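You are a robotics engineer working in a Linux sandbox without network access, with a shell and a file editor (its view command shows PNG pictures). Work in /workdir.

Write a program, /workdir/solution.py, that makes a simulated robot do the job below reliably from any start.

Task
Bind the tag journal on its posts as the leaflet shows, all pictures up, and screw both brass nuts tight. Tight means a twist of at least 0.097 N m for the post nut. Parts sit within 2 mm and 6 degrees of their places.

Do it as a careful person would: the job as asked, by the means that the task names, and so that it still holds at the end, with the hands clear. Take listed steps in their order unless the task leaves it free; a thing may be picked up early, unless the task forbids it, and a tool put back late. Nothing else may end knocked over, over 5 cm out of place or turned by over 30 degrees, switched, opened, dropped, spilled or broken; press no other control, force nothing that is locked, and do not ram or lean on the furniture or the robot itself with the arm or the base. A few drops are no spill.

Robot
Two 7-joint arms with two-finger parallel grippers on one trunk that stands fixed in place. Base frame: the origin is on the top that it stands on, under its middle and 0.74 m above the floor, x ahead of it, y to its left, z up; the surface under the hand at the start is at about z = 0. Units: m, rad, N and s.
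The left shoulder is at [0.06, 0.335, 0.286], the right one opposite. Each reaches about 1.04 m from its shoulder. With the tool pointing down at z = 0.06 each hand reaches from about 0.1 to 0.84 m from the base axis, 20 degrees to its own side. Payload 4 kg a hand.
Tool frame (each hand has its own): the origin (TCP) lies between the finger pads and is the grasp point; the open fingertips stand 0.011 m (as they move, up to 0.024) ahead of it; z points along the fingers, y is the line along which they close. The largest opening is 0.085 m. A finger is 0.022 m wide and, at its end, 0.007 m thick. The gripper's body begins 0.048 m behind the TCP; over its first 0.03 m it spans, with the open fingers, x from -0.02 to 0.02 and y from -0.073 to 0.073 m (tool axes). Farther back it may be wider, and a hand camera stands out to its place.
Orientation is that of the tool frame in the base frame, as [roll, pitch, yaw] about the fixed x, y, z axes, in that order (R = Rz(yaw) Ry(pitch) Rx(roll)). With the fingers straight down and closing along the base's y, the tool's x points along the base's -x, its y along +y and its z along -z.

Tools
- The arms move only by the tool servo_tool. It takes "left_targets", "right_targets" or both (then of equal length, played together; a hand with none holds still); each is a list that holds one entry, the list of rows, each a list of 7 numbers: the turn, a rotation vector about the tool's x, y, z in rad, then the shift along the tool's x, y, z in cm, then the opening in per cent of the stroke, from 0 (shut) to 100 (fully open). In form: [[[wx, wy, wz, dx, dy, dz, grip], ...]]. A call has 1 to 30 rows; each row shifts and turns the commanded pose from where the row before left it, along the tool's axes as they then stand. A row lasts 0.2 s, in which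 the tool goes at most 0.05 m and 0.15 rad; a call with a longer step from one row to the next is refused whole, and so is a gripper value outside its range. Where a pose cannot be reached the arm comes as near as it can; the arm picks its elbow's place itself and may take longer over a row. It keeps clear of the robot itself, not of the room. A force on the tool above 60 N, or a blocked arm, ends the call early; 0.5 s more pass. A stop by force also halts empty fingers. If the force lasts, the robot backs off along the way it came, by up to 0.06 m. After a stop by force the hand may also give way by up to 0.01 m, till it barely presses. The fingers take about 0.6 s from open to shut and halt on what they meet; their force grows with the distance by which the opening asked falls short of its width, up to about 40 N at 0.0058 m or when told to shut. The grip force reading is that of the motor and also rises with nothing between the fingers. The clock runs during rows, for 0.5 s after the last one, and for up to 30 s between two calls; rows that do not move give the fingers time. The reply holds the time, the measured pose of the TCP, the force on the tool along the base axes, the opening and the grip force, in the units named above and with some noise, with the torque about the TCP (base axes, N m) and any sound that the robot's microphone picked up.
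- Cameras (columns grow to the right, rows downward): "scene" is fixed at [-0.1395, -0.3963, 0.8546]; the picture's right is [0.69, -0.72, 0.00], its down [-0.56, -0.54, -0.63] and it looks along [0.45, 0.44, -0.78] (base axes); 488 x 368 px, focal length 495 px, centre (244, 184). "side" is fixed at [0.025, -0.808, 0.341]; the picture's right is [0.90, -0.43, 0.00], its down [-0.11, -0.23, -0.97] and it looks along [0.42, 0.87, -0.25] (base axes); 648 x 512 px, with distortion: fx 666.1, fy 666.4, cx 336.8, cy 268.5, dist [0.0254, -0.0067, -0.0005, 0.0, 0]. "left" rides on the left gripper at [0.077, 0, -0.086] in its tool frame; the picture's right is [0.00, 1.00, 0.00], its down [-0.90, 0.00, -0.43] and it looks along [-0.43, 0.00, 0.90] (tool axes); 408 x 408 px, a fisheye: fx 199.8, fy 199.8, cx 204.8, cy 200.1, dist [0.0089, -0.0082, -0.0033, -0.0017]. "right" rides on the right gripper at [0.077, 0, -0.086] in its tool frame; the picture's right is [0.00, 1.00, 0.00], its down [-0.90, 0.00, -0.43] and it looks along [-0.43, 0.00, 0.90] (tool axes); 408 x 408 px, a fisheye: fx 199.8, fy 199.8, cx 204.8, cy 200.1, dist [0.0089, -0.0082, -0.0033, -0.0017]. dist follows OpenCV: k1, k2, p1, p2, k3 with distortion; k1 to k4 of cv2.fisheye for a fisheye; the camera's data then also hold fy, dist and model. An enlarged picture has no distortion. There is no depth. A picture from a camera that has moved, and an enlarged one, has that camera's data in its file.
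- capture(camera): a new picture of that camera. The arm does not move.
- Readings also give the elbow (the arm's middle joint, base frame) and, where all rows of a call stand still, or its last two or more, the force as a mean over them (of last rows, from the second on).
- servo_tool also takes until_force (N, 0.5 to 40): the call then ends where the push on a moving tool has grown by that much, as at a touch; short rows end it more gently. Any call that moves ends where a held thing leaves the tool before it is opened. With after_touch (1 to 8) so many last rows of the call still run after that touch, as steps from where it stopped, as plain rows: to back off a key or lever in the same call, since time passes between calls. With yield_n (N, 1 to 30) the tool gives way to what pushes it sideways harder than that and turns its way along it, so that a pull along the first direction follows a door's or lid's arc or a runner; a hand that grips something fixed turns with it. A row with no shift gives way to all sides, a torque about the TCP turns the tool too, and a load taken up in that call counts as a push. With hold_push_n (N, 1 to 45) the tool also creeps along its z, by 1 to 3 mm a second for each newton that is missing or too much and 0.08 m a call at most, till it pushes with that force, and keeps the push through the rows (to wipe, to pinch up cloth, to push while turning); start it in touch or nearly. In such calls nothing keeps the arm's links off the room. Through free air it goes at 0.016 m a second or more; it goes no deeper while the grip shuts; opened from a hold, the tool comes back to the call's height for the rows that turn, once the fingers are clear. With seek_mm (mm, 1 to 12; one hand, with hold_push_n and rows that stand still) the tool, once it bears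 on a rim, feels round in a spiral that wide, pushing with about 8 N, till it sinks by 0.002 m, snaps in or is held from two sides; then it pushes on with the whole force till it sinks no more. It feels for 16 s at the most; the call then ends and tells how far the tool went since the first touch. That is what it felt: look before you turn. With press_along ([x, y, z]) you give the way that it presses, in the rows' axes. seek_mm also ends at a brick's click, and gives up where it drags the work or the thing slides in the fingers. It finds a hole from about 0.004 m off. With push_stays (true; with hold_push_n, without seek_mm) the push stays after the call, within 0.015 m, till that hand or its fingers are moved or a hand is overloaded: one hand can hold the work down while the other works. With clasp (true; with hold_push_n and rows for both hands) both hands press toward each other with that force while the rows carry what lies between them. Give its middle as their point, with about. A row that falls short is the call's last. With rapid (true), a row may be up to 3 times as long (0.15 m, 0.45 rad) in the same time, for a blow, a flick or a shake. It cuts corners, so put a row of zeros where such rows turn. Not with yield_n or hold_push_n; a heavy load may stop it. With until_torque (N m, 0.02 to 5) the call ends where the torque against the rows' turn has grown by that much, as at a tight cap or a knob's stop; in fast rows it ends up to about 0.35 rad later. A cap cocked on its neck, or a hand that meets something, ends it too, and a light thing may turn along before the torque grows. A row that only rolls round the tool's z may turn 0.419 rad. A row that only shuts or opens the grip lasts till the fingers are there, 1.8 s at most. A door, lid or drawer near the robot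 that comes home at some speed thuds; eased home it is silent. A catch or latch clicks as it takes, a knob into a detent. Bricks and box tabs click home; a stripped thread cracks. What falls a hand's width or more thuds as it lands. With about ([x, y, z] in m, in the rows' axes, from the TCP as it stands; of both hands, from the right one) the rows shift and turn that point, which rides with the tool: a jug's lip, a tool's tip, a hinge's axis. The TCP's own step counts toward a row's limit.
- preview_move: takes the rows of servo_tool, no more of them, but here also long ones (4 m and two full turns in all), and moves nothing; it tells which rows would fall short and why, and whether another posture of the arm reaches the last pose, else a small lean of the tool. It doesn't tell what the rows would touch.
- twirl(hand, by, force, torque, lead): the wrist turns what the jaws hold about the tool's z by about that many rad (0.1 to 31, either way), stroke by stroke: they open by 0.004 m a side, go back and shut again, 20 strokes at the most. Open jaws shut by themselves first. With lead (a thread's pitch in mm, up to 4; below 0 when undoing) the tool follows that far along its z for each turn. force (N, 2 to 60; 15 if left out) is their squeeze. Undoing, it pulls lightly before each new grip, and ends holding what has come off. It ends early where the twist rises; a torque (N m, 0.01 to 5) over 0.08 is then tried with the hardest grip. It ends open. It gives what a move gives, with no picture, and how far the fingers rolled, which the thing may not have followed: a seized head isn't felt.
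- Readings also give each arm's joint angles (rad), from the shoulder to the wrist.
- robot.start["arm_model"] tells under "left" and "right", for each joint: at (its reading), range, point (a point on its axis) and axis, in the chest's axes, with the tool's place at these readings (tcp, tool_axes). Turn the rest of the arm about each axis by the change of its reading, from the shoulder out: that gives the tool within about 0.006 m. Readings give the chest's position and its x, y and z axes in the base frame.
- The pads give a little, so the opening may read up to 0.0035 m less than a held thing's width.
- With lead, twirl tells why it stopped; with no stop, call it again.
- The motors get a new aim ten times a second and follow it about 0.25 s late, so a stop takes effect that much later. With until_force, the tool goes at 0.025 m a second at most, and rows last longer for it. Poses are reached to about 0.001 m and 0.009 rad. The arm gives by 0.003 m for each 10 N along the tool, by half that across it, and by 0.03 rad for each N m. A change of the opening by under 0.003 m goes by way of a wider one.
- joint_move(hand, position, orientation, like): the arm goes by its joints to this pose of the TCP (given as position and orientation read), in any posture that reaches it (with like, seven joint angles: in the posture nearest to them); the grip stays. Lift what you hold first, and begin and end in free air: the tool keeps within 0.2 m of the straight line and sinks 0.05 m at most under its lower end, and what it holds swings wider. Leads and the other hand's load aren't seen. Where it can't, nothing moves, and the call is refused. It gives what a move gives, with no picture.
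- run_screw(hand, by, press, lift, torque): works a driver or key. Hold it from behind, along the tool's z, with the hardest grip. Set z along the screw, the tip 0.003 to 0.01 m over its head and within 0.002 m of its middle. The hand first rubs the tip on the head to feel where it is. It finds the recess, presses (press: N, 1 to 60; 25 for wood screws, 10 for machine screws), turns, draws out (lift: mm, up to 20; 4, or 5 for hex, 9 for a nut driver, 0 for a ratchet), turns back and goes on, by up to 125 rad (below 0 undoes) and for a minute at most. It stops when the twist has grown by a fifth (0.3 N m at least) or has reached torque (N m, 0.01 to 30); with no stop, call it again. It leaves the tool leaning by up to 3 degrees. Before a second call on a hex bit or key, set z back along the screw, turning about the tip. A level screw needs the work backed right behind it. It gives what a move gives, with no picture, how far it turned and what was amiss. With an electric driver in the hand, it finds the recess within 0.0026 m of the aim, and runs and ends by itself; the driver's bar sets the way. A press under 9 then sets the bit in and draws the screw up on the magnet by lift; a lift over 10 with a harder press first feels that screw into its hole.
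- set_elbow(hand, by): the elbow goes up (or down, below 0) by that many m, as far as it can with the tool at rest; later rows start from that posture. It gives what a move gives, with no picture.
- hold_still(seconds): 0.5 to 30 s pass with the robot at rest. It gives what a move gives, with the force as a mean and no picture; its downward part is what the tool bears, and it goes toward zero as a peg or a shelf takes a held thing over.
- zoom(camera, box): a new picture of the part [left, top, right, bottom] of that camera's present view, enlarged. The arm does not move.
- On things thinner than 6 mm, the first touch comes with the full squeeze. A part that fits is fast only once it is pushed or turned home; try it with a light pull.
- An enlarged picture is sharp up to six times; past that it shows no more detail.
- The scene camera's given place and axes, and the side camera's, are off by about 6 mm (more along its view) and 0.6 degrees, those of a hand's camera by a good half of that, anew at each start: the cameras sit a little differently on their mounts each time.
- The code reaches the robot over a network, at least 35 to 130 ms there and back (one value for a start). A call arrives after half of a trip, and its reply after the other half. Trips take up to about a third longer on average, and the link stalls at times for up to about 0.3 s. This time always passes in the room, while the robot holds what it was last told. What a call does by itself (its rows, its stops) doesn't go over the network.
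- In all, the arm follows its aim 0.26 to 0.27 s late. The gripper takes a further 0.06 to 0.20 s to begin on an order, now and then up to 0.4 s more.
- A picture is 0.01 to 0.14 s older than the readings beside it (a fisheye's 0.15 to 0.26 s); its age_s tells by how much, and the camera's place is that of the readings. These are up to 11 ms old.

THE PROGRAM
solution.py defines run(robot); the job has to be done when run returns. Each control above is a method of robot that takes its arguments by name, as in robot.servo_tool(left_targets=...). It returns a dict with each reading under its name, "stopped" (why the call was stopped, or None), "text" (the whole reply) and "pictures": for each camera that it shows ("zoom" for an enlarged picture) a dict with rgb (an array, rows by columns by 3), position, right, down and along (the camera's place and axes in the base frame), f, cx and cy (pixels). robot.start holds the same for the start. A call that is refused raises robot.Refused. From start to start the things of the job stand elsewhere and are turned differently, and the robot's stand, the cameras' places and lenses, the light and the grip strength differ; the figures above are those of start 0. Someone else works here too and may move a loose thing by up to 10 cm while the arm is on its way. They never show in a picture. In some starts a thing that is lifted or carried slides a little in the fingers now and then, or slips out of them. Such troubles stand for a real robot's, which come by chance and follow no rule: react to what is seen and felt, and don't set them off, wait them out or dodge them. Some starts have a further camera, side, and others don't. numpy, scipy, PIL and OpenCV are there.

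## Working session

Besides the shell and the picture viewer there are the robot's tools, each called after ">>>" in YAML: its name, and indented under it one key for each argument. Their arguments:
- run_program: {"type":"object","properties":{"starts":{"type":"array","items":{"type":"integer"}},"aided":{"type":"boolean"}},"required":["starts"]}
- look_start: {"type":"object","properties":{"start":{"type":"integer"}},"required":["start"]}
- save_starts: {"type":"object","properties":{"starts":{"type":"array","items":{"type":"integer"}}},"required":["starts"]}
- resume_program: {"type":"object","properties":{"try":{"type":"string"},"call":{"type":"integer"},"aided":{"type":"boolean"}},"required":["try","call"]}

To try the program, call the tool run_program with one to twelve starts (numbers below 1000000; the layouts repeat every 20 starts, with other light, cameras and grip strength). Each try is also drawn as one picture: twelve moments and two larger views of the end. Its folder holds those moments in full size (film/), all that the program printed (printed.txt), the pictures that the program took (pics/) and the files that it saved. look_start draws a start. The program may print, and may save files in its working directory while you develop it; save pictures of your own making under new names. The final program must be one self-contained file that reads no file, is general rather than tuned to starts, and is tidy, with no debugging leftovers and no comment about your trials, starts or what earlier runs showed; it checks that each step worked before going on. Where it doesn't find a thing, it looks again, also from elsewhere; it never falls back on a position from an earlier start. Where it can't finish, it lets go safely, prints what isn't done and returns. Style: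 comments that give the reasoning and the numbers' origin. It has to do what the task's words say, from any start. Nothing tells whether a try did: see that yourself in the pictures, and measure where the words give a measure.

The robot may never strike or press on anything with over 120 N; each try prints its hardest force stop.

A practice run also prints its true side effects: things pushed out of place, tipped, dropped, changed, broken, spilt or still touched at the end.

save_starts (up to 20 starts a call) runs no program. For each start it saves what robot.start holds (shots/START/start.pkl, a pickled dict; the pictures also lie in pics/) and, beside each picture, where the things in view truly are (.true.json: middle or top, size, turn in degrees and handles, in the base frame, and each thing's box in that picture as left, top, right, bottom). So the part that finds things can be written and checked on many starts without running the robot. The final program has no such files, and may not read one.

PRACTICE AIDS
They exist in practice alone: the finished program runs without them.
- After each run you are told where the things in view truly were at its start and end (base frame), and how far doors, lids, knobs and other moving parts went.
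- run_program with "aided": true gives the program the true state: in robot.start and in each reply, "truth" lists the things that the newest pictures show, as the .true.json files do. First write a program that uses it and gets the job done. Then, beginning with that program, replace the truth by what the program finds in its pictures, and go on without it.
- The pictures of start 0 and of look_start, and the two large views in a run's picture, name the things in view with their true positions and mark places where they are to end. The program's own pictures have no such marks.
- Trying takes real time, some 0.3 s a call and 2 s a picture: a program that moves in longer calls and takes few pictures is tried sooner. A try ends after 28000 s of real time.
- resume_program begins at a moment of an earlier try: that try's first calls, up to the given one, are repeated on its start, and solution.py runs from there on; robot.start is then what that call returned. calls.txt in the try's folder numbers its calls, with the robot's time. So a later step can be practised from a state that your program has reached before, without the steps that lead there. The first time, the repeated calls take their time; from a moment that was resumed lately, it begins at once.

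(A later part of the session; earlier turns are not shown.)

```bash
cd /workdir/dev; ls; ls src; cat build.py; cat src/a_head.py src/b_robot.py
```

```text
base.py
build.py
cam.py
col.py
colrows.pkl
dbg.py
edge0.py
lib.py
load.py
m1.png
m1.py
m2.png
m2.py
m3.py
mont.py
o1.py
o10.py
o11.py
o12.py
o2.py
o3.py
o4.py
o5.py
o6.py
o7.py
o8.py
o9.py
off.py
src
t_dbg.py
t_stack.py
t_survey.py
v1.png
v2.png
a_head.py
b_robot.py
c_view.py
d_shape.py
f_bench.py
g_stack.py
import sys,glob
parts=sorted(glob.glob('/workdir/dev/src/[a-z]_*.py'))
src=''.join(open(f).read() for f in parts)
open('/workdir/dev/lib.py','w').write(src)
tail=''.join('\n\n'+open(f).read() for f in sys.argv[1:])
open('/workdir/solution.py','w').write(src+tail)
"""Bind the tag journal: stack its parts on the two posts and screw the cap nuts tight.

Everything is found with the two hand cameras. Each of them is first calibrated on the
back cover, because a hole leaves only 0.5 mm round its post. Every part is then looked
at before it is gripped, again in the fingers over the posts, and once more on the stack.
Units are m, rad and N; a pose is a 4 x 4 matrix in the base frame.
"""
from dataclasses import dataclass

import cv2
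import numpy as np
from scipy.ndimage import gaussian_filter1d
from scipy.optimize import least_squares
from scipy.spatial.transform import Rotation

MM = 0.001
UP = np.array([0.0, 0.0, 1.0])


class Trouble(Exception):
    """A step did not work; whoever catches this looks again and decides what follows."""


# ------------------------------------------------------------------------------ geometry

def frame(position=(0, 0, 0), axes=np.eye(3)):
    pose = np.eye(4)
    pose[:3, :3], pose[:3, 3] = axes, position
    return pose


def turn(axis, angle):
    return Rotation.from_euler(axis, angle).as_matrix()


def apply(pose, points):
    return np.asarray(points) @ pose[:3, :3].T + pose[:3, 3]


def inverse(pose):
    return frame(-pose[:3, :3].T @ pose[:3, 3], pose[:3, :3].T)


def shifted(pose, by):
    return frame(pose[:3, 3] + by, pose[:3, :3])


def nudged(pose, change):
    """The pose after a shift (first three numbers) and a turn, both along its own axes."""
    return pose @ frame(change[:3], Rotation.from_rotvec(change[3:6]).as_matrix())


def turn_between(a, b):
    return Rotation.from_matrix(a[:3, :3].T @ b[:3, :3]).as_rotvec()


def distance(a, b):
    return float(np.linalg.norm(a[:3, 3] - b[:3, 3]))


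def wrapped(angle):
    return (angle + np.pi) % (2 * np.pi) - np.pi


def yaw_of(pose):
    return float(np.arctan2(pose[1, 0], pose[0, 0]))


def tilt_of(pose):
    return float(np.arccos(np.clip(pose[2, 2], -1, 1)))


def levelled(pose):
    return frame(pose[:3, 3], turn("z", yaw_of(pose)))


def hand_axes(heading, lean=0.0):
    """Fingers down, camera toward the heading; a lean above 0 swings the camera upward."""
    return turn("z", heading) @ np.diag([1.0, -1.0, -1.0]) @ turn("y", lean)


def between(start, goal, share, spin=0.0):
    """The pose that share of the way from start to goal, turning by spin about the vertical."""
    rest = turn_between(frame(axes=turn("z", spin)) @ start, goal)
    return frame((1 - share) * start[:3, 3] + share * goal[:3, 3],
                 turn("z", share * spin) @ start[:3, :3]
                 @ Rotation.from_rotvec(share * rest).as_matrix())


def line(start, goal, step, spin=0.0):
    """Poses from start to goal, at most step and 0.13 rad apart. They begin and end slowly:
    after a sudden stop the arm rests up to 3 mm off, after a gentle one under 1 mm."""
    angle = abs(spin) + np.linalg.norm(turn_between(frame(axes=turn("z", spin)) @ start, goal))
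    count = int(np.pi / 2 * max(distance(start, goal) / step, angle / 0.13)) + 3
    return [between(start, goal, (1 - np.cos(np.pi * (k + 1) / count)) / 2, spin)
            for k in range(count)]


def box_distance(points, low, high):
    return np.linalg.norm(np.maximum(np.maximum(low - points, points - high), 0), axis=-1)


# ----------------------------------------------------------------------------- the robot

# Link lengths and the shoulder's place, from the arm model in robot.start.
SHOULDER = np.array([0.06, 0.335, 0.286])
UPPER_ARM, FOREARM, WRIST_TO_TCP = 0.421, 0.314, 0.3095
# The elbow's stop and the stretched arm keep the wrist 0.235 to 0.735 m from the shoulder.
REACH = (0.245, 0.715)
WRIST_BEND = (0.25, 1.95)    # joint 6: singular when straight, at its stop at 2.04
WRIST_ROLL = 2.55            # joint 7 stops at 3.05; the elbow's place is worth up to 0.5
STROKE = 0.085
FINGER_HALF_WIDTH = 0.011
CAMERA = frame([0.0768, 0.0, -0.086],
               turn("y", -0.4447) @ turn("z", np.pi / 2))    # in the tool frame, as given
# Balls (x, y, z, radius in the tool frame) round knuckles, body, camera, boxes and wrist.
HAND_BALLS = np.array([
    [0, 0.05, -0.05, 0.023], [0, -0.05, -0.05, 0.023], [0, 0, -0.1, 0.04],
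    [0.083, 0, -0.098, 0.025], [-0.05, 0, -0.095, 0.032], [0.06, 0.025, -0.155, 0.033],
    [0.06, -0.025, -0.155, 0.033], [0, 0, -0.16, 0.046], [0, 0, -0.21, 0.046],
    [0, 0, -0.26, 0.046], [0, 0, -0.31, 0.05]])
TRAVEL_HEIGHT = 0.118        # TCP height at which the fingertips clear a nut on its post


def finger_length(gap):
    """How far the fingertips stand ahead of the TCP: they swing on 57 mm links (fitted to
    touches on the table; it gives the stated 0.011 m when open and 0.024 m when shut)."""
    return float(np.sqrt(0.05715 ** 2 - (gap / 2 - 0.005) ** 2) - 0.0325)


class Arm:
    """One arm: moves in absolute poses, its readings, and pictures from its camera."""

    def __init__(self, robot, name):
        self.robot, self.name = robot, name
        self.side = 1 if name == "left" else -1
        self.shoulder = SHOULDER * [1, self.side, 1]
        self.lens = robot.start["pictures"][name]
        self.mount = np.zeros(6)     # how the camera truly sits, against its given place
        self.jig = None              # the posts as this arm's own readings place them
        self.lane = (0.2, 0.38)      # the range of x that is free for going sideways
        self.parked = False
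        self.opening = 100.0
        self.gap = STROKE
        first = View(self.lens, self)
        self.white = table_colour(first)
        # TCP readings and camera places differ by a fixed half millimetre or so; all
        # poses here are in the camera's terms.
        self.offset = robot.start[name + "_position"] - first.tool[:3, 3]
        self.read(robot.start)
        self.aim = self.pose.copy()  # the commanded pose, from which the next row starts

    def read(self, reply):
        axes = Rotation.from_euler("xyz", reply[self.name + "_orientation"]).as_matrix()
        self.pose = frame(reply[self.name + "_position"] - self.offset, axes)
        self.gap = reply[self.name + "_finger_gap"]
        self.joints = reply[self.name + "_joint angles"]
        self.force = np.array(reply.get(self.name + "_mean force", reply[self.name + "_force"]))
        return reply

    def posture(self, pose):
        """The wrist's place, bend and roll at a pose, with the elbow upward."""
        wrist = pose[:3, 3] - WRIST_TO_TCP * pose[:3, 2]
        span = np.linalg.norm(wrist - self.shoulder)
        out = (wrist - self.shoulder) / span
        rise = UP - out * out[2]
        ahead = (UPPER_ARM ** 2 - FOREARM ** 2 + span ** 2) / (2 * span)
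        height = np.sqrt(max(UPPER_ARM ** 2 - ahead ** 2, 0))
        elbow = self.shoulder + out * ahead + rise / np.linalg.norm(rise) * height
        forearm = pose[:3, :3].T @ (wrist - elbow)
        bend = np.arctan2(np.hypot(forearm[0], forearm[1]), forearm[2])
        return wrist, bend, -np.arctan2(forearm[1], forearm[0])

    def reaches(self, pose):
        wrist, bend, roll = self.posture(pose)
        return (REACH[0] < np.linalg.norm(wrist - self.shoulder) < REACH[1]
                and WRIST_BEND[0] < bend < WRIST_BEND[1] and abs(roll) < WRIST_ROLL)

    def within_reach(self, pose):
        """The pose, pushed outward if it lies too near the shoulder for the elbow's stop."""
        out = self.posture(pose)[0] - self.shoulder
        lack = np.sqrt(max(REACH[0] ** 2 - out[2] ** 2, 0)) / np.hypot(*out[:2]) - 1
        return shifted(pose, out * [1, 1, 0] * max(lack, 0))

    def follow(self, path, **options):
        """Run through the poses, a row each. Returns why the arm stopped early, or None."""
        rows = [[*map(float, turn_between(a, b)), *map(float, (inverse(a) @ b)[:3, 3] * 100),
                 self.opening] for a, b in zip([self.aim] + path, path)]
        self.parked = False
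        for first in range(0, len(rows), 30):
            targets = {self.name + "_targets": [rows[first:first + 30]]}
            stopped = self.read(self.robot.servo_tool(**targets, **options))["stopped"]
            if stopped:
                self.take_up_aim(path[-1])
                return stopped
        self.aim = path[-1].copy()
        return None

    def take_up_aim(self, goal):
        """After a stop the commanded pose lies on the way, as far along as the tool got."""
        way = (goal - self.aim)[:3, 3] / max(distance(goal, self.aim), 1e-9)
        on_line = shifted(self.aim, way * (way @ (self.pose - self.aim)[:3, 3]))
        self.aim = on_line if self.is_at(on_line, 3 * MM) else self.pose.copy()

    def is_at(self, pose, tolerance):
        return (distance(self.pose, pose) < tolerance
                and np.linalg.norm(turn_between(self.pose, pose)) < 0.02)

    def arrive(self, path, tolerance):
        """Follow a path through free air, rest, and correct what is left over. The rest
        also lets a picture, which is 0.2 s old, agree with the camera's place."""
        goal = path[-1]
        for _ in range(3):
            stopped = self.follow(path + [goal] * 3)
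            if stopped:
                raise Trouble(f"the {self.name} arm stopped: {stopped}")
            if self.is_at(goal, tolerance):
                return
            # The commanded pose cannot be read; it is best taken to be where the tool rests.
            self.aim = frame(self.pose[:3, 3], goal[:3, :3]) if self.is_at(goal, 1) else self.pose
            path = line(self.aim, goal, 0.01)
        if not self.is_at(goal, 3 * MM):
            raise Trouble(f"the {self.name} arm fell short of its goal")

    def move(self, goal, step=0.015, tolerance=2 * MM):
        self.arrive(line(self.aim, goal, step), tolerance)

    def feel(self, goal, force, step=2 * MM):
        """Go straight toward a pose until a touch; returns why it stopped early, or None."""
        count = int(distance(self.aim, goal) / step) + 1
        return self.follow([between(self.aim, goal, (k + 1) / count) for k in range(count)],
                           until_force=force)

    def travel(self, goal, tolerance=2 * MM):
        """Go up, into the free lane, along it, out and down to a pose, turning in the lane
        the way that the wrist has room for."""
        def above(pose):
            return shifted(pose, UP * max(TRAVEL_HEIGHT - pose[2, 3], 0))

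        def in_lane(pose):
            return shifted(above(pose), [np.clip(pose[0, 3], *self.lane) - pose[0, 3], 0, 0])

        spin = wrapped(np.arctan2(goal[1, 1], goal[0, 1])
                       - np.arctan2(self.aim[1, 1], self.aim[0, 1]))
        ways = [[self.within_reach(pose) for pose in line(in_lane(self.aim), in_lane(goal), 0.04, angle)]
                for angle in (spin, spin - np.copysign(2 * np.pi, spin))]
        along = min(ways, key=self.roll_needed)
        if distance(self.aim, shifted(goal, UP * (self.aim - goal)[2, 3])) < 0.03 and abs(spin) < 0.3:
            along = []      # nearly straight above or below: no need for the lane
        stops = [self.aim, above(self.aim)] + along + [above(goal), goal]
        path = []
        for a, b in zip(stops, stops[1:]):
            if distance(a, b) > 0.1 * MM or np.linalg.norm(turn_between(a, b)) > 0.001:
                short = distance(a, b) < 0.045 and np.linalg.norm(turn_between(a, b)) < 0.14
                path += [b] if short and any(b is pose for pose in along[1:]) else line(a, b, 0.03)
        self.arrive(path + [goal], tolerance)

    def roll_needed(self, path):
        rolls = np.unwrap([self.posture(pose)[2] for pose in [self.aim] + path])
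        turns = round((self.side * self.joints[6] - rolls[0]) / (2 * np.pi))
        return abs(rolls[-1] + 2 * np.pi * turns)

    def park(self):
        """Wait high up and to the side. There, well above everything, a move by the joints
        also brings the elbow back on top, from which it strays as the arm works."""
        if self.parked:
            return
        goal = frame([0.38, 0.48 * self.side, 0.34], hand_axes(0.0))
        self.travel(goal)
        if abs(self.joints[2]) > 0.4 or self.joints[1] < 0:
            self.read(self.robot.joint_move(
                hand=self.name, position=list(map(float, goal[:3, 3] + self.offset)),
                orientation=[np.pi, 0.0, 0.0], like=[-0.43, 0.15, 0.0, 1.5, 0.0, 1.5, 0.43]))
            self.aim = goal
        self.parked = True

    def set_gap(self, gap):
        self.opening = float(np.clip(gap / STROKE * 100, 0, 100))
        self.follow([self.aim] * 3)

    def holds(self, width):
        """The pads give, so the opening reads up to 3.5 mm less than a held thing's width."""
        return width - 4.5 * MM < self.gap < width + 1.5 * MM

    def zoom(self, points):
        """An enlarged picture that just holds these points."""
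        height, width = self.lens["rgb"].shape[:2]
        camera = nudged(self.pose @ CAMERA, self.mount)
        pixels = to_pixels(self.lens, apply(inverse(camera), points))
        low, high = pixels.min(axis=0), pixels.max(axis=0)
        half = np.maximum((high - low) / 2, width / 12)     # past six times it shows no more
        box = np.clip(np.r_[(low + high) / 2 - half, (low + high) / 2 + half],
                      [0, 0, 20, 20], [width - 20, height - 20, width, height])
        reply = self.robot.zoom(camera=self.name, box=[int(round(v)) for v in box])
        return View(reply["pictures"]["zoom"], self)
```

```bash
cd /workdir/dev; cat src/c_view.py src/d_shape.py
```

```text
# ------------------------------------------------------------------------------ pictures

# Colours as log(red / green), log(blue / green) and log(green), each less the table's:
# so taken they hardly change with the light or the camera. Medians over sample pictures.
COLOURS = {
    "table": (0.0, 0.0, -0.1), "mat": (-0.03, 0.07, -0.5), "board": (0.14, -0.28, -0.2),
    "paper": (0.055, -0.13, 0.0), "walnut": (0.19, -0.10, -0.85), "black": (0.04, -0.01, -1.2),
    "pink": (0.32, 0.05, -0.28), "yellow": (0.12, -0.54, -0.2), "blue": (-0.20, 0.17, -0.26),
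    "orange": (0.37, -0.43, -0.36), "green": (-0.27, -0.15, -0.65),
    "leather": (0.50, -0.40, -0.75), "sage": (-0.12, -0.07, -0.35)}
COLOUR_SPREAD = np.array([0.04, 0.05, 0.22])    # shadows change the last one most
SHEEN = 0.1    # the lamp's gleam adds white to a colour, about this share of the table's


def to_pixels(lens, points):
    """Project points given in the camera's axes; pixel (0, 0) is centred on (0, 0)."""
    x, y, z = np.moveaxis(points, -1, 0)
    if lens.get("model") == "fisheye":
        radius = np.hypot(x, y) + 1e-12
        angle = np.arctan2(radius, z)
        scale = angle * np.polyval([*lens["dist"][::-1], 1], angle ** 2) / radius
    else:
        scale = 1 / np.maximum(z, 1e-6)
    return np.stack([x * scale * lens["f"] + lens["cx"] - 0.5,
                     y * scale * lens.get("fy", lens["f"]) + lens["cy"] - 0.5], axis=-1)


def sample(image, pixels):
    pixels = pixels.astype(np.float32)
    rows = pixels.reshape(-1, pixels.shape[-2], 2)
    values = cv2.remap(image, rows, None, cv2.INTER_LINEAR, borderMode=cv2.BORDER_REPLICATE)
    return values.reshape(pixels.shape[:-1] + image.shape[2:])


def log_colour(rgb):
    red, green, blue = np.moveaxis(np.log(rgb + 1), -1, 0)
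    return np.stack([red - green, blue - green, green], axis=-1)


def grid(x_range, y_range, z, cell):
    x, y = np.meshgrid(np.arange(*x_range, cell), np.arange(*y_range, cell))
    return np.stack([x, y, np.full_like(x, z)], axis=-1)


class View:
    """A picture from a hand camera, with the place it was taken from."""

    def __init__(self, picture, arm):
        self.lens, self.arm = picture, arm
        self.rgb = picture["rgb"].astype(np.float32)
        axes = np.column_stack([picture["right"], picture["down"], picture["along"]])
        self.given = frame(picture["position"], Rotation.from_matrix(axes).as_matrix())
        self.tool = self.given @ inverse(CAMERA)
        self.gap = arm.gap
        self.shares = None

    @property
    def camera(self):
        return nudged(self.given, self.arm.mount)

    def project(self, points):
        return to_pixels(self.lens, apply(inverse(self.camera), points))

    def pixel_size(self, point):
        return float(np.linalg.norm(point - self.given[:3, 3]) / self.lens["f"])

    def shows(self, points, margin=0.7 * MM):
        """Which points are in the picture and not behind the hand's own body or fingers."""
        pixels = self.project(points)
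        seen = ((pixels > 2) & (pixels < np.array(self.rgb.shape[1::-1]) - 3)).all(axis=-1)
        sight = apply(inverse(self.camera), points)
        seen &= sight[..., 2] > 0.53 * np.linalg.norm(sight, axis=-1)    # the lens's circle
        eye = apply(inverse(self.tool), self.camera[:3, 3])
        rays = apply(inverse(self.tool), points) - eye + 1e-9
        inner, tip = self.gap / 2 - margin, finger_length(self.gap) + margin
        wide = FINGER_HALF_WIDTH + margin
        blocks = [((-0.04, -0.08, -0.2), (0.021, 0.08, -0.047))]
        for side in (1, -1):
            blocks.append(((-wide, side * inner, -0.06), (wide, side * (self.gap / 2 + 0.011), tip)))
            blocks.append(((-0.02, side * (inner + 0.006), -0.06), (0.02, side * 0.08, tip - 0.036)))
        for low, high in blocks:
            a, b = (low - eye) / rays, (high - eye) / rays
            enter, leave = np.minimum(a, b).max(axis=-1), np.maximum(a, b).min(axis=-1)
            seen &= (enter > leave) | (enter > 1) | (leave < 0)
        return seen

    def colours(self):
        return log_colour(cv2.GaussianBlur(self.rgb, (0, 0), 0.7)) - self.arm.white

    def brass(self):
        """Brass reflects far less blue than the boards do, however it gleams (0 to 1)."""
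        return np.clip((-self.colours()[..., 1] - 0.35) / 0.3, 0, 1).astype(np.float32)

    def share(self, names):
        """For each pixel, how surely it has one of these colours and none of the others (0 to 1)."""
        if self.shares is None:
            colours = self.colours()
            weights = {key: colour_likeness(colours, mean) for key, mean in COLOURS.items()}
            total = sum(weights.values())
            self.shares = {key: (w / total).astype(np.float32) for key, w in weights.items()}
        return sum(self.shares[name] for name in names.split())


def colour_likeness(colours, mean):
    """A long-tailed bell round a known colour, drawn out the way that a gleam changes it."""
    rgb = np.exp(np.array([mean[0], 0, mean[1]]) + mean[2])
    gleam = log_colour(255 * (rgb + SHEEN)) - log_colour(255 * rgb)
    whiten = np.linalg.cholesky(np.linalg.inv(np.diag(COLOUR_SPREAD ** 2) + np.outer(gleam, gleam)))
    return (1 + (((colours - mean) @ whiten) ** 2).sum(axis=-1) / 4) ** -4


def table_colour(view):
    """Most of what a camera sees from above is the grey table: the commonest light tint."""
    points = grid((0.1, 0.6), (-0.6, 0.6), 0.0, 0.005)
    rgb = sample(view.rgb, view.project(points))[view.shows(points)]
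    colours = log_colour(rgb[rgb.max(axis=1) < 250])
    colours = colours[colours[:, 2] > np.median(colours[:, 2]) - 0.2]
    grey = colours[colours[:, 1] > np.percentile(colours[:, 1], 80) - 0.1]
    return np.r_[np.median(grey[:, :2], axis=0), np.percentile(grey[:, 2], 70)]


# ----------------------------------------------------------------- shapes and their poses

POST_SPACING, POST_HEIGHT = 0.037, 0.040
HOLE_RADIUS = 0.00305


@dataclass(frozen=True)
class Part:
    """A flat part, as measured in close-ups. Its origin is on its top face, midway between
    the holes; x runs from there to the free end, y from hole to hole."""
    name: str
    colour: str
    length: tuple           # from and to, along x
    half_width: float
    thickness: float
    picture: tuple = None   # a light patch in the colour: x from and to, half its width
    line: tuple = None      # a printed frame: x from and to, half its width, 1 if it is dark

    @property
    def is_strip(self):
        return self.length[1] < 0.01

    @property
    def middle(self):
        return np.array([sum(self.length) / 2, 0.0, 0.0])

    def corners(self, margin):
        return np.array([[x, y, z] for x in (self.length[0] - margin, self.length[1] + margin)
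                         for y in (-self.half_width - margin, self.half_width + margin)
                         for z in (0, -self.thickness)])


def page(colour):
    return Part(colour + " page block", colour, (-0.007, 0.099), 0.027, 0.004,
                (0.065, 0.089, 0.014), (0.0101, 0.0951, 0.0236, 1))


SPACER = Part("spacer strip", "black", (-0.007, 0.007), 0.027, 0.003)
LEATHER = Part("leather strip", "leather", (-0.007, 0.007), 0.027, 0.003)
FRONT_COVER = Part("front cover", "green", (-0.011, 0.103), 0.029, 0.003,
                   (0.036, 0.074, 0.012), (0.0131, 0.0972, 0.0242, -1))
# The jig shows as a walnut plate round the back cover; both share the parts' origin.
JIG = Part("binding jig", "walnut", (-0.039, 0.131), 0.058, 0.029, (-0.014, 0.106, 0.032))
ENDPAPER = Part("endpaper", "paper table board", (-0.007, 0.099), 0.025, 0.0)
BACK_COVER_TOP, BOARD_TOP, PART_TOP = 0.029, 0.008, 0.019    # parts lie on low rests
# Steps 2 to 11 of the leaflet; step 1, the back cover, lies ready in the jig.
STEPS = [page("pink"), SPACER, page("yellow"), SPACER, page("blue"), SPACER, page("orange"),
         SPACER, FRONT_COVER, LEATHER]


def sides(x_from, x_to, half_width, inset, spacing):
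    """Points along a rectangle short of its corners, each followed by its outward normal."""
    xs = np.linspace(x_from + inset, x_to - inset, int((x_to - x_from) / spacing))
    ys = np.linspace(inset - half_width, half_width - inset, int(2 * half_width / spacing))
    return np.array([[x, s * half_width, 0, 0, s, 0] for s in (-1, 1) for x in xs]
                    + [[x, y, 0, s, 0, 0] for x, s in ((x_from, -1), (x_to, 1)) for y in ys])


def circle(radius, count):
    angles = np.arange(count) * 2 * np.pi / count
    out = np.column_stack([np.cos(angles), np.sin(angles), np.zeros(count)])
    return np.hstack([radius * out, out])


@dataclass
class Pattern:
    """Points of a thing that have a colour, and points close by that do not."""
    colour: str
    inside: np.ndarray
    outside: np.ndarray

    def __post_init__(self):
        self.points = np.vstack([self.inside, self.outside])
        self.weights = np.r_[np.full(len(self.inside), 1 / len(self.inside)),
                             np.full(len(self.outside), -1 / len(self.outside))]


def pattern_of(part, margin):
    """Points this far to either side of the part's outline, and in its picture."""
    outline = sides(*part.length, part.half_width, margin, (2.5 if part.is_strip else 4) * MM)
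    outside = outline[:, :3] + margin * outline[:, 3:]
    if part.picture:
        x_from, x_to, half = part.picture
        patch = grid((x_from + margin, x_to - margin / 2), (margin - half, half - margin / 2),
                     0.0, (x_to - x_from) / 6)
        outside = np.vstack([outside, patch.reshape(-1, 3)])
    return Pattern(part.colour, outline[:, :3] - margin * outline[:, 3:], outside)


def on_leaflet(places):
    """Places (y from its middle and height, in mm) on the leaflet's sloping face."""
    return np.array([[z / np.tan(LEAFLET_SLOPE), y, z] for y, z in places]) * MM


# The leaflet is known by the four green books in its bottom row, each with a light oval.
LEAFLET_SLOPE, LEAFLET_SIZE = np.radians(55), np.array([0.193, 0.42, 0.265])
LEAFLET = Pattern(
    "green sage",
    on_leaflet([(y, z) for y in (-186, -116) for z in (24, 39, 54)]
               + [(-62, 62), (1, 47), (57, 42), (97, 38), (138, 42), (177, 38)]),
    on_leaflet([(-151, 39), (-31, 54), (78, 41), (158, 41), (-92, 40)]
               + [(y, z) for y in (-155, 57, 97, 145) for z in (12, 68)]))


def spot(view, pattern, yaws):
    """Where in a picture from above a thing may lie flat: (score, pose) for each place."""
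    cell = 0.002
    middle = pattern.points.mean(axis=0)
    places = view.camera[:3, 3] * [1, 1, 0] + grid((-0.42, 0.3), (-0.36, 0.36),
                                                   middle[2] or PART_TOP, cell)
    share = sample(view.share(pattern.colour), view.project(places)) * view.shows(places, 4 * MM)
    size = int(np.linalg.norm(pattern.points - middle, axis=1).max() / cell) + 1
    best, best_yaw = np.zeros_like(share), np.zeros_like(share)
    for yaw in yaws if share.max() > 0.5 else []:
        kernel = np.zeros((2 * size + 1, 2 * size + 1), np.float32)
        cells = np.round((pattern.points - middle) @ turn("z", yaw).T / cell).astype(int) + size
        np.add.at(kernel, (cells[:, 1], cells[:, 0]), pattern.weights)
        score = cv2.filter2D(share, -1, kernel, borderType=cv2.BORDER_CONSTANT)
        best_yaw[score > best] = yaw
        best = np.maximum(best, score)
    found = []
    while best.max() > 0.25 and len(found) < 12:
        row, column = np.unravel_index(best.argmax(), best.shape)
        pose = frame(places[row, column], turn("z", best_yaw[row, column])) @ frame(-middle)
        found.append((float(best.max()), pose))
        cv2.circle(best, (int(column), int(row)), size, 0, -1)
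    return found


def match_colour(view, pattern, guess, spread, blur=MM):
    """The pose near a guess at which a pattern best parts its colour from the rest, and its
    score. Poses are drawn at random, each round about the best of the round before."""
    share = cv2.GaussianBlur(view.share(pattern.colour), (0, 0),
                             max(blur / view.pixel_size(guess[:3, 3]), 0.5))
    random = np.random.default_rng(0)
    mean, scatter = np.zeros(6), np.diag(np.square(spread))
    for _ in range(8):
        seen = view.shows(apply(nudged(guess, mean), pattern.points))
        if seen.mean() < 0.3:
            return guess, 0.0
        tried = random.multivariate_normal(mean, scatter, 1200)
        turns = Rotation.from_rotvec(tried[:, 3:]).as_matrix()
        placed = apply(guess, pattern.points[seen] @ turns.transpose(0, 2, 1) + tried[:, None, :3])
        scores = sample(share, view.project(placed)) @ pattern.weights[seen] / seen.mean()
        best = tried[np.argsort(0.01 * ((tried / spread) ** 2).sum(axis=1) - scores)[:50]]
        mean, scatter = best.mean(axis=0), 1.5 * np.cov(best.T)
    return nudged(guess, mean), float(scores.max())


def contours(part, eye):
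    """The part's edges as seen from eye (in its frame): rows of a point, the normal that
    leaves the part's colour, and a kind (0 a step, 1 a dark line, -1 a light line)."""
    outline = sides(*part.length, part.half_width, 2.5 * MM, (1.2 if part.is_strip else 3) * MM)
    holes = np.vstack([circle(HOLE_RADIUS, 24) * [1, 1, 1, -1, -1, -1] + [0, y, 0, 0, 0, 0]
                       for y in (-POST_SPACING / 2, POST_SPACING / 2)])
    outline_wall, hole_wall = (((eye - rim[:, :3]) * rim[:, 3:]).sum(axis=1) > 0
                               for rim in (outline, holes))
    if part.is_strip:
        # A strip's walls are as dark as its top, so where one shows its foot is the edge;
        # in a hole only that much of the foot counts as the near rim leaves in sight.
        outline[outline_wall, 2] = holes[hole_wall, 2] = -part.thickness
        sight = (eye - holes[:, :3]) / eye[2] * part.thickness * np.where(hole_wall, 1, -1)[:, None]
        through = np.linalg.norm((sight - HOLE_RADIUS * holes[:, 3:])[:, :2], axis=1) < HOLE_RADIUS
        steps = np.vstack([outline, holes[through]])
        return np.column_stack([steps, np.zeros(len(steps))])
    steps = np.vstack([outline[~outline_wall], holes])
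    line = sides(*part.line[:3], 5 * MM, 3 * MM)
    return np.vstack([np.column_stack([steps, np.zeros(len(steps))]),
                      np.column_stack([line, np.full(len(line), part.line[3])])])


def find_edges(view, pose, model, reach):
    """Search across each contour point in sight, this far, for the edge in the picture.
    Gives the points in sight, the pixels found, the normals there, and which were found."""
    model = model[view.shows(apply(pose, model[:, :3]))]
    points, kinds = model[:, :3], model[:, 6:]
    if len(points) < 12:
        raise Trouble("too little of the thing is in sight")
    at = view.project(apply(pose, points))
    along = view.project(apply(pose, points + 1e-4 * np.cross(UP, model[:, 3:6]))) - at
    along /= np.linalg.norm(along, axis=1, keepdims=True)
    across = along[:, ::-1] * [1, -1]
    outward = view.project(apply(pose, points + 1e-4 * model[:, 3:6])) - at
    across *= np.sign((across * outward).sum(axis=1, keepdims=True))
    pixel = view.pixel_size(apply(pose, points.mean(axis=0)))
    span = max(reach / pixel, 1.5)
    steps = np.arange(-span - 5, span + 5, 0.25)
    lines = at[:, None] + steps[:, None] * across[:, None]
    profiles = sum(sample(view.rgb, lines + k * along[:, None]) for k in (-1, 0, 1)) / 3
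    # A step is where the colour leaves the part's own fastest.
    own = np.median(sample(view.rgb, view.project(apply(pose, points - 1.5 * MM * model[:, 3:6]))),
                    axis=0)
    leaving = gaussian_filter1d(np.linalg.norm(profiles - own, axis=2), 4, order=1) * 4
    ridge = gaussian_filter1d(profiles.mean(axis=2), 6, order=2, truncate=6) * 32
    response = np.where(kinds == 0, leaving, ridge * kinds)
    peaks = (response >= np.roll(response, 1, axis=1)) & (response > np.roll(response, -1, axis=1))
    merit = response * peaks * (abs(steps) <= span) * np.exp(-(steps / span) ** 2)
    best = np.clip(merit.argmax(axis=1), 1, len(steps) - 2)
    before, top, after = (response[np.arange(len(at)), best + k] for k in (-1, 0, 1))
    offset = steps[best] + np.clip((before - after) / (before - 2 * top + after - 1e-9), -1, 1) / 8
    return points, at + offset[:, None] * across, across, merit.max(axis=1) > 0.8


def edge_errors(view, pose, edges):
    points, pixels, across, found = edges
    return ((view.project(apply(pose, points)) - pixels) * across).sum(axis=1)[found]


def fit_edges(view, part, guess, prior, spread):
    """Refine a pose on the part's edges; also gives the share of them that lie as they should."""
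    pose = guess
    pixel = view.pixel_size(guess[:3, 3])
    for reach in (2.5 * MM, 1.5 * MM, 0.8 * MM, 0.5 * MM):
        edges = find_edges(view, pose, contours(part, apply(inverse(pose), view.camera[:3, 3])), reach)

        def errors(change):
            trial = nudged(pose, change)
            drift = np.r_[apply(inverse(prior), trial[:3, 3]), turn_between(prior, trial)]
            return np.r_[edge_errors(view, trial, edges), drift / spread]

        change = least_squares(errors, np.zeros(6), loss="cauchy", x_scale=MM,
                               f_scale=max(reach / pixel / 4, 0.5), max_nfev=25).x
        pose = nudged(pose, change)
    close = abs(edge_errors(view, pose, edges)) < max(0.25 * MM / pixel, 0.7)
    return pose, close.sum() / len(edges[0])


def locate(view, part, guess, spread):
    """The part's pose near a guess (spread: how far off each of its six freedoms may be)
    and the share of its edges that confirm it."""
    spread = np.array(spread)
    rough, score = match_colour(view, pattern_of(part, 2 * MM), guess, spread)
    if score < 0.2:
        return guess, 0.0
    try:
        return fit_edges(view, part, rough, guess, spread)
    except Trouble:
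        return guess, 0.0


def calibrate(arm, views, guess):
    """Fit the camera's mount and the level back cover's pose together, on the sharp border
    of the endpaper as seen from several sides. Returns the share of edges that agree."""
    border = sides(*ENDPAPER.length, ENDPAPER.half_width, 2 * MM, 2 * MM)
    model = np.column_stack([border, np.zeros(len(border))])
    # The mount is stated to be off by some 3 mm and 0.006 rad, an arm's heights by under 1 mm.
    expected = np.array([3 * MM] * 3 + [0.006] * 3 + [1, 1, 0.5 * MM, 1, 0.5])

    def cover(values):
        return nudged(guess, np.r_[values[6:9], 0, 0, values[9]])

    def errors(values, edges):
        arm.mount = values[:6]
        # Blur lets the light paper look a little larger: values[10], in pixels.
        return np.concatenate([edge_errors(view, cover(values), found) + values[10]
                               for view, found in zip(views, edges)] + [values / expected / 2])

    values, edges = np.r_[arm.mount, np.zeros(5)], []
    for view in views:
        # The first search for edges needs each picture's own rough pose of the paper.
        rough, _ = match_colour(view, pattern_of(ENDPAPER, 2 * MM), guess,
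                                np.array([8 * MM] * 3 + [0.01, 0.01, 0.07]))
        edges.append(find_edges(view, rough, model, 2.5 * MM))
    for reach, scale in ((1.5 * MM, 2.0), (0.8 * MM, 0.7), (0.6 * MM, 0.4), (0.6 * MM, 0.4)):
        values = least_squares(errors, values, args=(edges,), loss="cauchy", f_scale=scale,
                               x_scale=np.minimum(expected, 0.01)).x
        arm.mount = values[:6]
        edges = [find_edges(view, cover(values), model, reach) for view in views]
    arm.jig = cover(values)
    return float((abs(errors(values, edges)) < 0.7).sum() / sum(len(e[0]) for e in edges))
```

```bash
cd /workdir/dev; cat src/f_bench.py src/g_stack.py; cat dbg.py t_stack.py
```

```text
# ----------------------------------------------------------------------------- the bench

LOOKOUTS = {"left": (0.52, 0.30), "right": (0.10, -0.16, -0.42)}    # y; 0.3 m shows from each


class Bench:
    """The two arms and what they have seen of the table."""

    def __init__(self, robot):
        self.arms = [Arm(robot, "right"), Arm(robot, "left")]
        self.views = [View(arm.lens, arm) for arm in self.arms]
        self.emptied = []            # places where the views show something that has gone
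        self.jig = self.leaflet = None
        self.stack = 0.0             # the height of what lies on the back cover

    def use(self, arm):
        for other in self.arms:
            if other is not arm:
                other.park()
        return arm

    def get_ready(self):
        for arm in self.arms:        # up and back from the leaflet, which is 0.265 m high
            arm.move(frame([0.36, arm.aim[1, 3], 0.36], arm.aim[:3, :3]), 0.04)
        for arm in sorted(self.arms, key=lambda arm: -arm.side * arm.aim[1, 3]):
            arm.park()
        for arm in self.arms:
            for attempt in range(3):
                if attempt:
                    self.survey(attempt)
                if self.find_posts(arm):
                    break
            else:
                raise Trouble("the jig and its posts were not found")
        self.jig = self.arms[0].jig
        for arm in self.arms:        # the leaflet's foot is at least 0.07 m beyond this
            arm.lane = (0.2, apply(self.jig, JIG.middle)[0] + 0.12)
        self.survey()

    def find_posts(self, arm):
        """Look at the back cover from several sides, to place it and calibrate the camera."""
        seen = self.sightings(pattern_of(JIG, 4 * MM), np.arange(0, np.pi, np.pi / 36))
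        if not seen:
            return False
        guess = shifted(seen[0][1], UP * (BACK_COVER_TOP - PART_TOP))
        views = []
        across = -arm.side * np.pi / 2
        for heading, lean in ((across, 0), (across, -0.25), (across / 2, 0.2), (0, 0),
                              (-across / 3, -0.2)):
            axes = hand_axes(heading, lean)
            pose = arm.within_reach(frame(apply(guess, JIG.middle) - axes @ [0.035, 0, 0.10], axes))
            if arm.reaches(pose):
                self.use(arm).travel(pose)
                views.append(arm.zoom(apply(guess, ENDPAPER.corners(0.018))))
        arm.mount = np.zeros(6)
        if len(views) < 3 or calibrate(arm, views, guess) < 0.7:
            return False
        # The endpaper looks the same from both ends; the posts stand at one of them.
        ends = [arm.jig, arm.jig @ frame(2 * JIG.middle, turn("z", np.pi))]
        shafts = np.array([[0, y * POST_SPACING, z * POST_HEIGHT] for y in (-0.5, 0.5)
                           for z in (0.1, 0.3, 0.5, 0.7, 0.9)])
        brass = [np.mean([sample(view.brass(), view.project(apply(end, shafts))) for view in views])
                 for end in ends]
        arm.jig = ends[int(np.argmax(brass))]
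        return max(brass) > 2 * min(brass) + 0.1

    def survey(self, attempt=0):
        """New pictures of the whole table from above; each attempt looks from elsewhere."""
        self.views, self.emptied = [], []
        aside = (0.0, 0.05, -0.05)[attempt % 3]
        for arm in sorted(self.arms, key=lambda arm: arm.parked):
            for y in np.array(LOOKOUTS[arm.name]) + aside:
                self.use(arm).travel(frame([arm.lane[1] - abs(aside), y, 0.25], hand_axes(0.0)))
                for span in ((0.06, 0.34), (0.32, 0.60)):
                    self.views.append(arm.zoom([[x, y + side, 0.01] for x in span
                                                for side in (-0.15, 0, 0.15)]))
        if self.jig is not None and self.leaflet is None:
            self.find_leaflet()

    def find_leaflet(self):
        views = self.views + [View(arm.lens, arm) for arm in self.arms]
        seen = [(score, pose, view) for view in views
                for score, pose in spot(view, LEAFLET, np.arange(-0.16, 0.17, 0.04))
                if pose[0, 3] > view.arm.lane[1] + 0.03]
        if seen:
            _, pose, view = max(seen, key=lambda sighting: sighting[0])
            self.leaflet, _ = match_colour(view, LEAFLET, pose,
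                                           np.array([6 * MM, 6 * MM] + [1e-4] * 3 + [0.04]), 3 * MM)

    def sightings(self, pattern, yaws):
        """(score, pose) wherever the views from above show this pattern, best first."""
        seen = sorted((sighting for view in self.views for sighting in spot(view, pattern, yaws)),
                      key=lambda sighting: -sighting[0])
        kept, taken = [], list(self.emptied)
        for score, pose in seen:
            middle = apply(pose, pattern.points.mean(axis=0))
            if all(np.linalg.norm((middle - place)[:2]) > 0.02 for place in taken):
                kept.append((score, pose))
                taken.append(middle)
        return kept

    def room(self, points):
        """How far points are from the leaflet, the trunk, the arms' columns and the walls."""
        x, y, _ = points.T
        jig_x, jig_y, _ = apply(self.jig, JIG.middle)
        distances = [np.hypot(x - SHOULDER[0], abs(y) - SHOULDER[1]) - 0.047,
                     np.hypot(x, y) - 0.045, jig_x + 0.44 - x, jig_y + 0.69 - y,
                     box_distance(points, [-0.1, -0.025, 0], [0.07, 0.025, 0.1])]
        # Until it is found, the leaflet counts as standing all along the back.
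        leaflet = frame([jig_x + 0.18, 0, 0]) if self.leaflet is None else self.leaflet
        deep, along, high = apply(inverse(leaflet), points).T
        face = high * np.cos(LEAFLET_SLOPE) - deep * np.sin(LEAFLET_SLOPE)
        beside = abs(along) - LEAFLET_SIZE[1] / 2 if self.leaflet is not None else face
        distances.append(np.max([face, -deep, beside, high - LEAFLET_SIZE[2]], axis=0))
        return np.min(distances, axis=0)

    def clearance(self, pose, gap):
        """The least room that any piece of the hand has at this pose."""
        fingers = [[x, side * (gap / 2 + 0.003), finger_length(gap) - back, 0.006]
                   for x in (-0.006, 0.006) for side in (1, -1) for back in (0.006, 0.03)]
        balls = np.vstack([HAND_BALLS, fingers])
        centres = apply(pose, balls[:, :3])
        in_jig = apply(inverse(self.jig), centres)
        low, high = JIG.corners(0)[[1, -2]]
        room = np.minimum(self.room(centres), box_distance(in_jig, low, high))
        body = slice(len(HAND_BALLS))    # the fingers are meant to come close to these:
        room[body] = np.min([room[body], centres[body, 2] - BOARD_TOP,
                             box_distance(in_jig[body], [-0.011, -0.03, 0], [0.105, 0.03, 0.05])], axis=0)
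        return float((room - balls[:, 3]).min())


# ------------------------------------------------------------------------------ stacking

TIP_BELOW = 1 * MM       # the fingertips reach this far under a part, so the pads cover its edge
LOOK_SPREAD = [8 * MM, 8 * MM, 6 * MM, 0.01, 0.01, 0.1]
TILTED_SPREAD = [0.015, 0.015, 0.015, 0.2, 0.15, 0.15]


def grip_width(part):
    """Strips lie with their ends on rails, so they are gripped across, like the pages."""
    return part.length[1] - part.length[0] if part.is_strip else 2 * part.half_width


def grips(part):
    """Ways to hold a part: (cost, the tool's pose in the part's frame). The fingers close
    next to the holes, where a push from the posts cannot lever the part round."""
    for lean in (0, -0.1, 0.1, -0.2, 0.2, -0.3, 0.3, -0.4, 0.4):
        for heading in (np.pi / 2, -np.pi / 2) if part.is_strip else (0, np.pi):
            axes = hand_axes(heading, lean)
            tip = np.array([0.0 if part.is_strip else 0.012, 0.0,
                            FINGER_HALF_WIDTH * abs(np.sin(lean)) - part.thickness - TIP_BELOW])
            # With the camera over a page's free end, the fingers hide least of the page.
            yield (abs(lean) + 0.05 * (heading == np.pi),
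                   frame(tip - axes[:, 2] * finger_length(grip_width(part)), axes))


def seats(bench, arm, part):
    """Where the part belongs; a strip may go on either way round."""
    seat = shifted(arm.jig, UP * (bench.stack + part.thickness))
    return [seat, seat @ frame(axes=turn("z", np.pi))] if part.is_strip else [seat]


def raised(pose):
    return shifted(pose, UP * max(TRAVEL_HEIGHT - pose[2, 3], 0))


def plan(bench, part, pose, arms):
    """The best arm, grip and seat for taking a part from this pose to the posts."""
    options = []
    for arm in arms:
        for cost, grip in grips(part):
            for index, seat in enumerate(seats(bench, arm, part)):
                ends = [pose @ grip, seat @ grip]
                room = bench.clearance(ends[0], grip_width(part) + 0.012)
                if room > -5 * MM and all(arm.reaches(p) and arm.reaches(raised(p)) for p in ends):
                    rolls = [abs(arm.posture(p)[2]) for p in ends]
                    span = max(np.linalg.norm(p[:3, 3] - arm.shoulder) for p in ends)
                    options.append((cost + 0.02 * sum(rolls) + 0.3 * span
                                    + 40 * max(0.01 - room, 0), arm, grip, index))
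    if not options:
        raise Trouble(f"the {part.name} lies out of reach")
    return min(options, key=lambda option: option[0])[1:]


def look_at(bench, arm, part, guess, spreads):
    """The part's pose in a new picture from where the hand is, or None."""
    view = arm.zoom(apply(guess, part.corners(4 * MM + 1.2 * spreads[-1][0])))
    for spread in spreads:
        pose, agreement = locate(view, part, guess, spread)
        if agreement > 0.55:
            return pose
    return None


def find_part(bench, part):
    """Go over to each place where the part was seen, until a close look confirms it."""
    yaws = np.arange(0, np.pi if part.is_strip else 2 * np.pi, np.pi / 24)
    for _, guess in bench.sightings(pattern_of(part, 3 * MM), yaws)[:8]:
        middle = apply(guess, part.middle)
        if bench.room(middle[None])[0] < 5 * MM:
            continue
        try:
            arm, grip, _ = plan(bench, part, guess, bench.arms)
        except Trouble:
            continue
        bench.use(arm).opening = (grip_width(part) + 0.012) / STROKE * 100
        arm.travel(raised(guess @ grip))
        pose = look_at(bench, arm, part, guess, [LOOK_SPREAD, TILTED_SPREAD])
        bench.emptied.append(middle)
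        if pose is not None and not on_posts(arm, pose):
            return arm, pose
    raise Trouble(f"the {part.name} was not found")


def on_posts(arm, pose):
    return np.linalg.norm((pose - arm.jig)[:2, 3]) < 3 * MM and pose[2, 3] < arm.jig[2, 3] + 0.045


def close_on(arm, goal, width):
    """Feel down to a grip pose and shut the fingers on something of this width."""
    growth = finger_length(width) - finger_length(arm.gap)     # fingers lengthen as they shut
    arm.move(shifted(goal, UP * 0.012), 0.025, tolerance=MM)
    if arm.feel(shifted(goal, goal[:3, 2] * growth), 3):
        # The fingertips met the surface: lift off it by what the arm gave, and the growth.
        goal = shifted(arm.aim, UP * 1.3 * MM - goal[:3, 2] * growth)
    arm.move(goal)
    arm.set_gap(0)
    if not arm.holds(width):
        arm.set_gap(width + 0.012)
        raise Trouble("the fingers missed")


def lower_onto_posts(bench, arm, part, grip, index):
    """See how the part lies in the fingers, line its holes up with the posts and slide it down."""
    seat = seats(bench, arm, part)[index]
    tips = arm.jig[2, 3] + POST_HEIGHT
    over = shifted(seat, UP * (tips + part.thickness + 4 * MM - seat[2, 3]))
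    held = inverse(grip)
    arm.travel(shifted(over, UP * 0.012) @ grip)
    for attempt in range(4):
        pose = look_at(bench, arm, part, arm.pose @ held,
                       [[2 * MM] * 3 + [0.03] * 3, [6 * MM] * 3 + [0.15] * 3])
        if pose is None or not arm.holds(grip_width(part)):
            raise Trouble(f"the {part.name} is not seen in the fingers")
        held = inverse(arm.pose) @ pose
        arm.move(over @ inverse(held), tolerance=0.8 * MM)
        arm.feel(shifted(over, -UP * 0.011) @ inverse(held), 6, MM)
        if (arm.pose @ held)[2, 3] < tips - MM:
            break
        arm.move(shifted(over, UP * 0.012) @ inverse(held))
    else:
        raise Trouble(f"the {part.name} does not go on the posts")
    for _ in range(3):
        arm.feel(shifted(arm.aim, UP * (seat[2, 3] - 2 * MM - (arm.aim @ held)[2, 3])), 6, 4 * MM)
        if (arm.pose @ held)[2, 3] < seat[2, 3] + 4 * MM:
            break
    arm.follow([shifted(arm.aim, UP * MM)])


def is_stacked(bench, arm, part):
    """Whether the part lies flat at its height on both posts."""
    seat = seats(bench, arm, part)[0]
    pose = look_at(bench, arm, part, seat, [[1.5 * MM] * 3 + [0.03] * 3])
    return pose is not None and on_posts(arm, pose) and abs((pose - seat)[2, 3]) < 2 * MM


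def stack_part(bench, part):
    arm, pose = find_part(bench, part)
    arm, grip, index = plan(bench, part, pose, [arm])
    arm.travel(raised(pose @ grip))
    close_on(arm, pose @ grip, grip_width(part))
    lower_onto_posts(bench, arm, part, grip, index)
    arm.set_gap(grip_width(part) + 0.010)
    arm.move(raised(arm.aim))
    if not is_stacked(bench, arm, part):
        raise Trouble(f"the {part.name} does not lie on the stack")
    bench.stack += part.thickness


import pickle, time as _time
LOG = []
def r1(v, k=1e3): return np.round(np.asarray(v) * k, 1).tolist()
def pstr(p): return f"{r1(p[:3, 3])} rpy {r1(Rotation.from_matrix(p[:3, :3]).as_euler('xyz'), 57.3)}"
_follow = Arm.follow
def follow(self, path, **o):
    r = _follow(self, path, **o)
    if o or r or abs(self.force).max() > 2: print(f'    {self.name} {o} stop={r} at {r1(self.pose[:3, 3])} aim-err {r1((self.pose - self.aim)[:3, 3])} goal {r1(path[-1][:3, 3])} F {self.force} gap {self.gap}')
    return r
Arm.follow = follow
_set_gap = Arm.set_gap
def set_gap(self, g):
    _set_gap(self, g); print(f'    gap asked {g:.4f} got {self.gap} F {self.force}')
Arm.set_gap = set_gap
_locate = locate
def locate(view, part, guess, spread):
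    pose, q = _locate(view, part, guess, spread)
    d = inverse(guess) @ pose
    print(f'  locate#{len(LOG)} {view.arm.name} {part.name} q={q:.2f} {pstr(pose)} | d {pstr(d)}')
    LOG.append(dict(kind='locate', arm=view.arm.name, gap=view.gap, lens=view.lens, mount=view.arm.mount.copy(), white=view.arm.white, part=part.name, guess=guess, spread=spread, pose=pose, q=q))
    return pose, q
_calibrate = calibrate
def calibrate(arm, views, guess):
    q = _calibrate(arm, views, guess); print('calibrate', arm.name, len(views), round(q, 2), r1(arm.mount), pstr(arm.jig))
    return q
_survey = Bench.survey
def survey(self, *a):
    _survey(self, *a); print('survey', a, 'leaflet', None if self.leaflet is None else pstr(self.leaflet))
    for v in self.views: LOG.append(dict(kind='tile', arm=v.arm.name, gap=v.gap, lens=v.lens, mount=v.arm.mount.copy(), white=v.arm.white))
Bench.survey = survey
def dump(robot): pickle.dump((robot.start, LOG), open('log.pkl', 'wb'))
def run(robot):
    bench = Bench(robot)
    try:
        bench.get_ready()
        for part in STEPS:
            print(part.name); stack_part(bench, part)
    finally:
        dump(robot)
```

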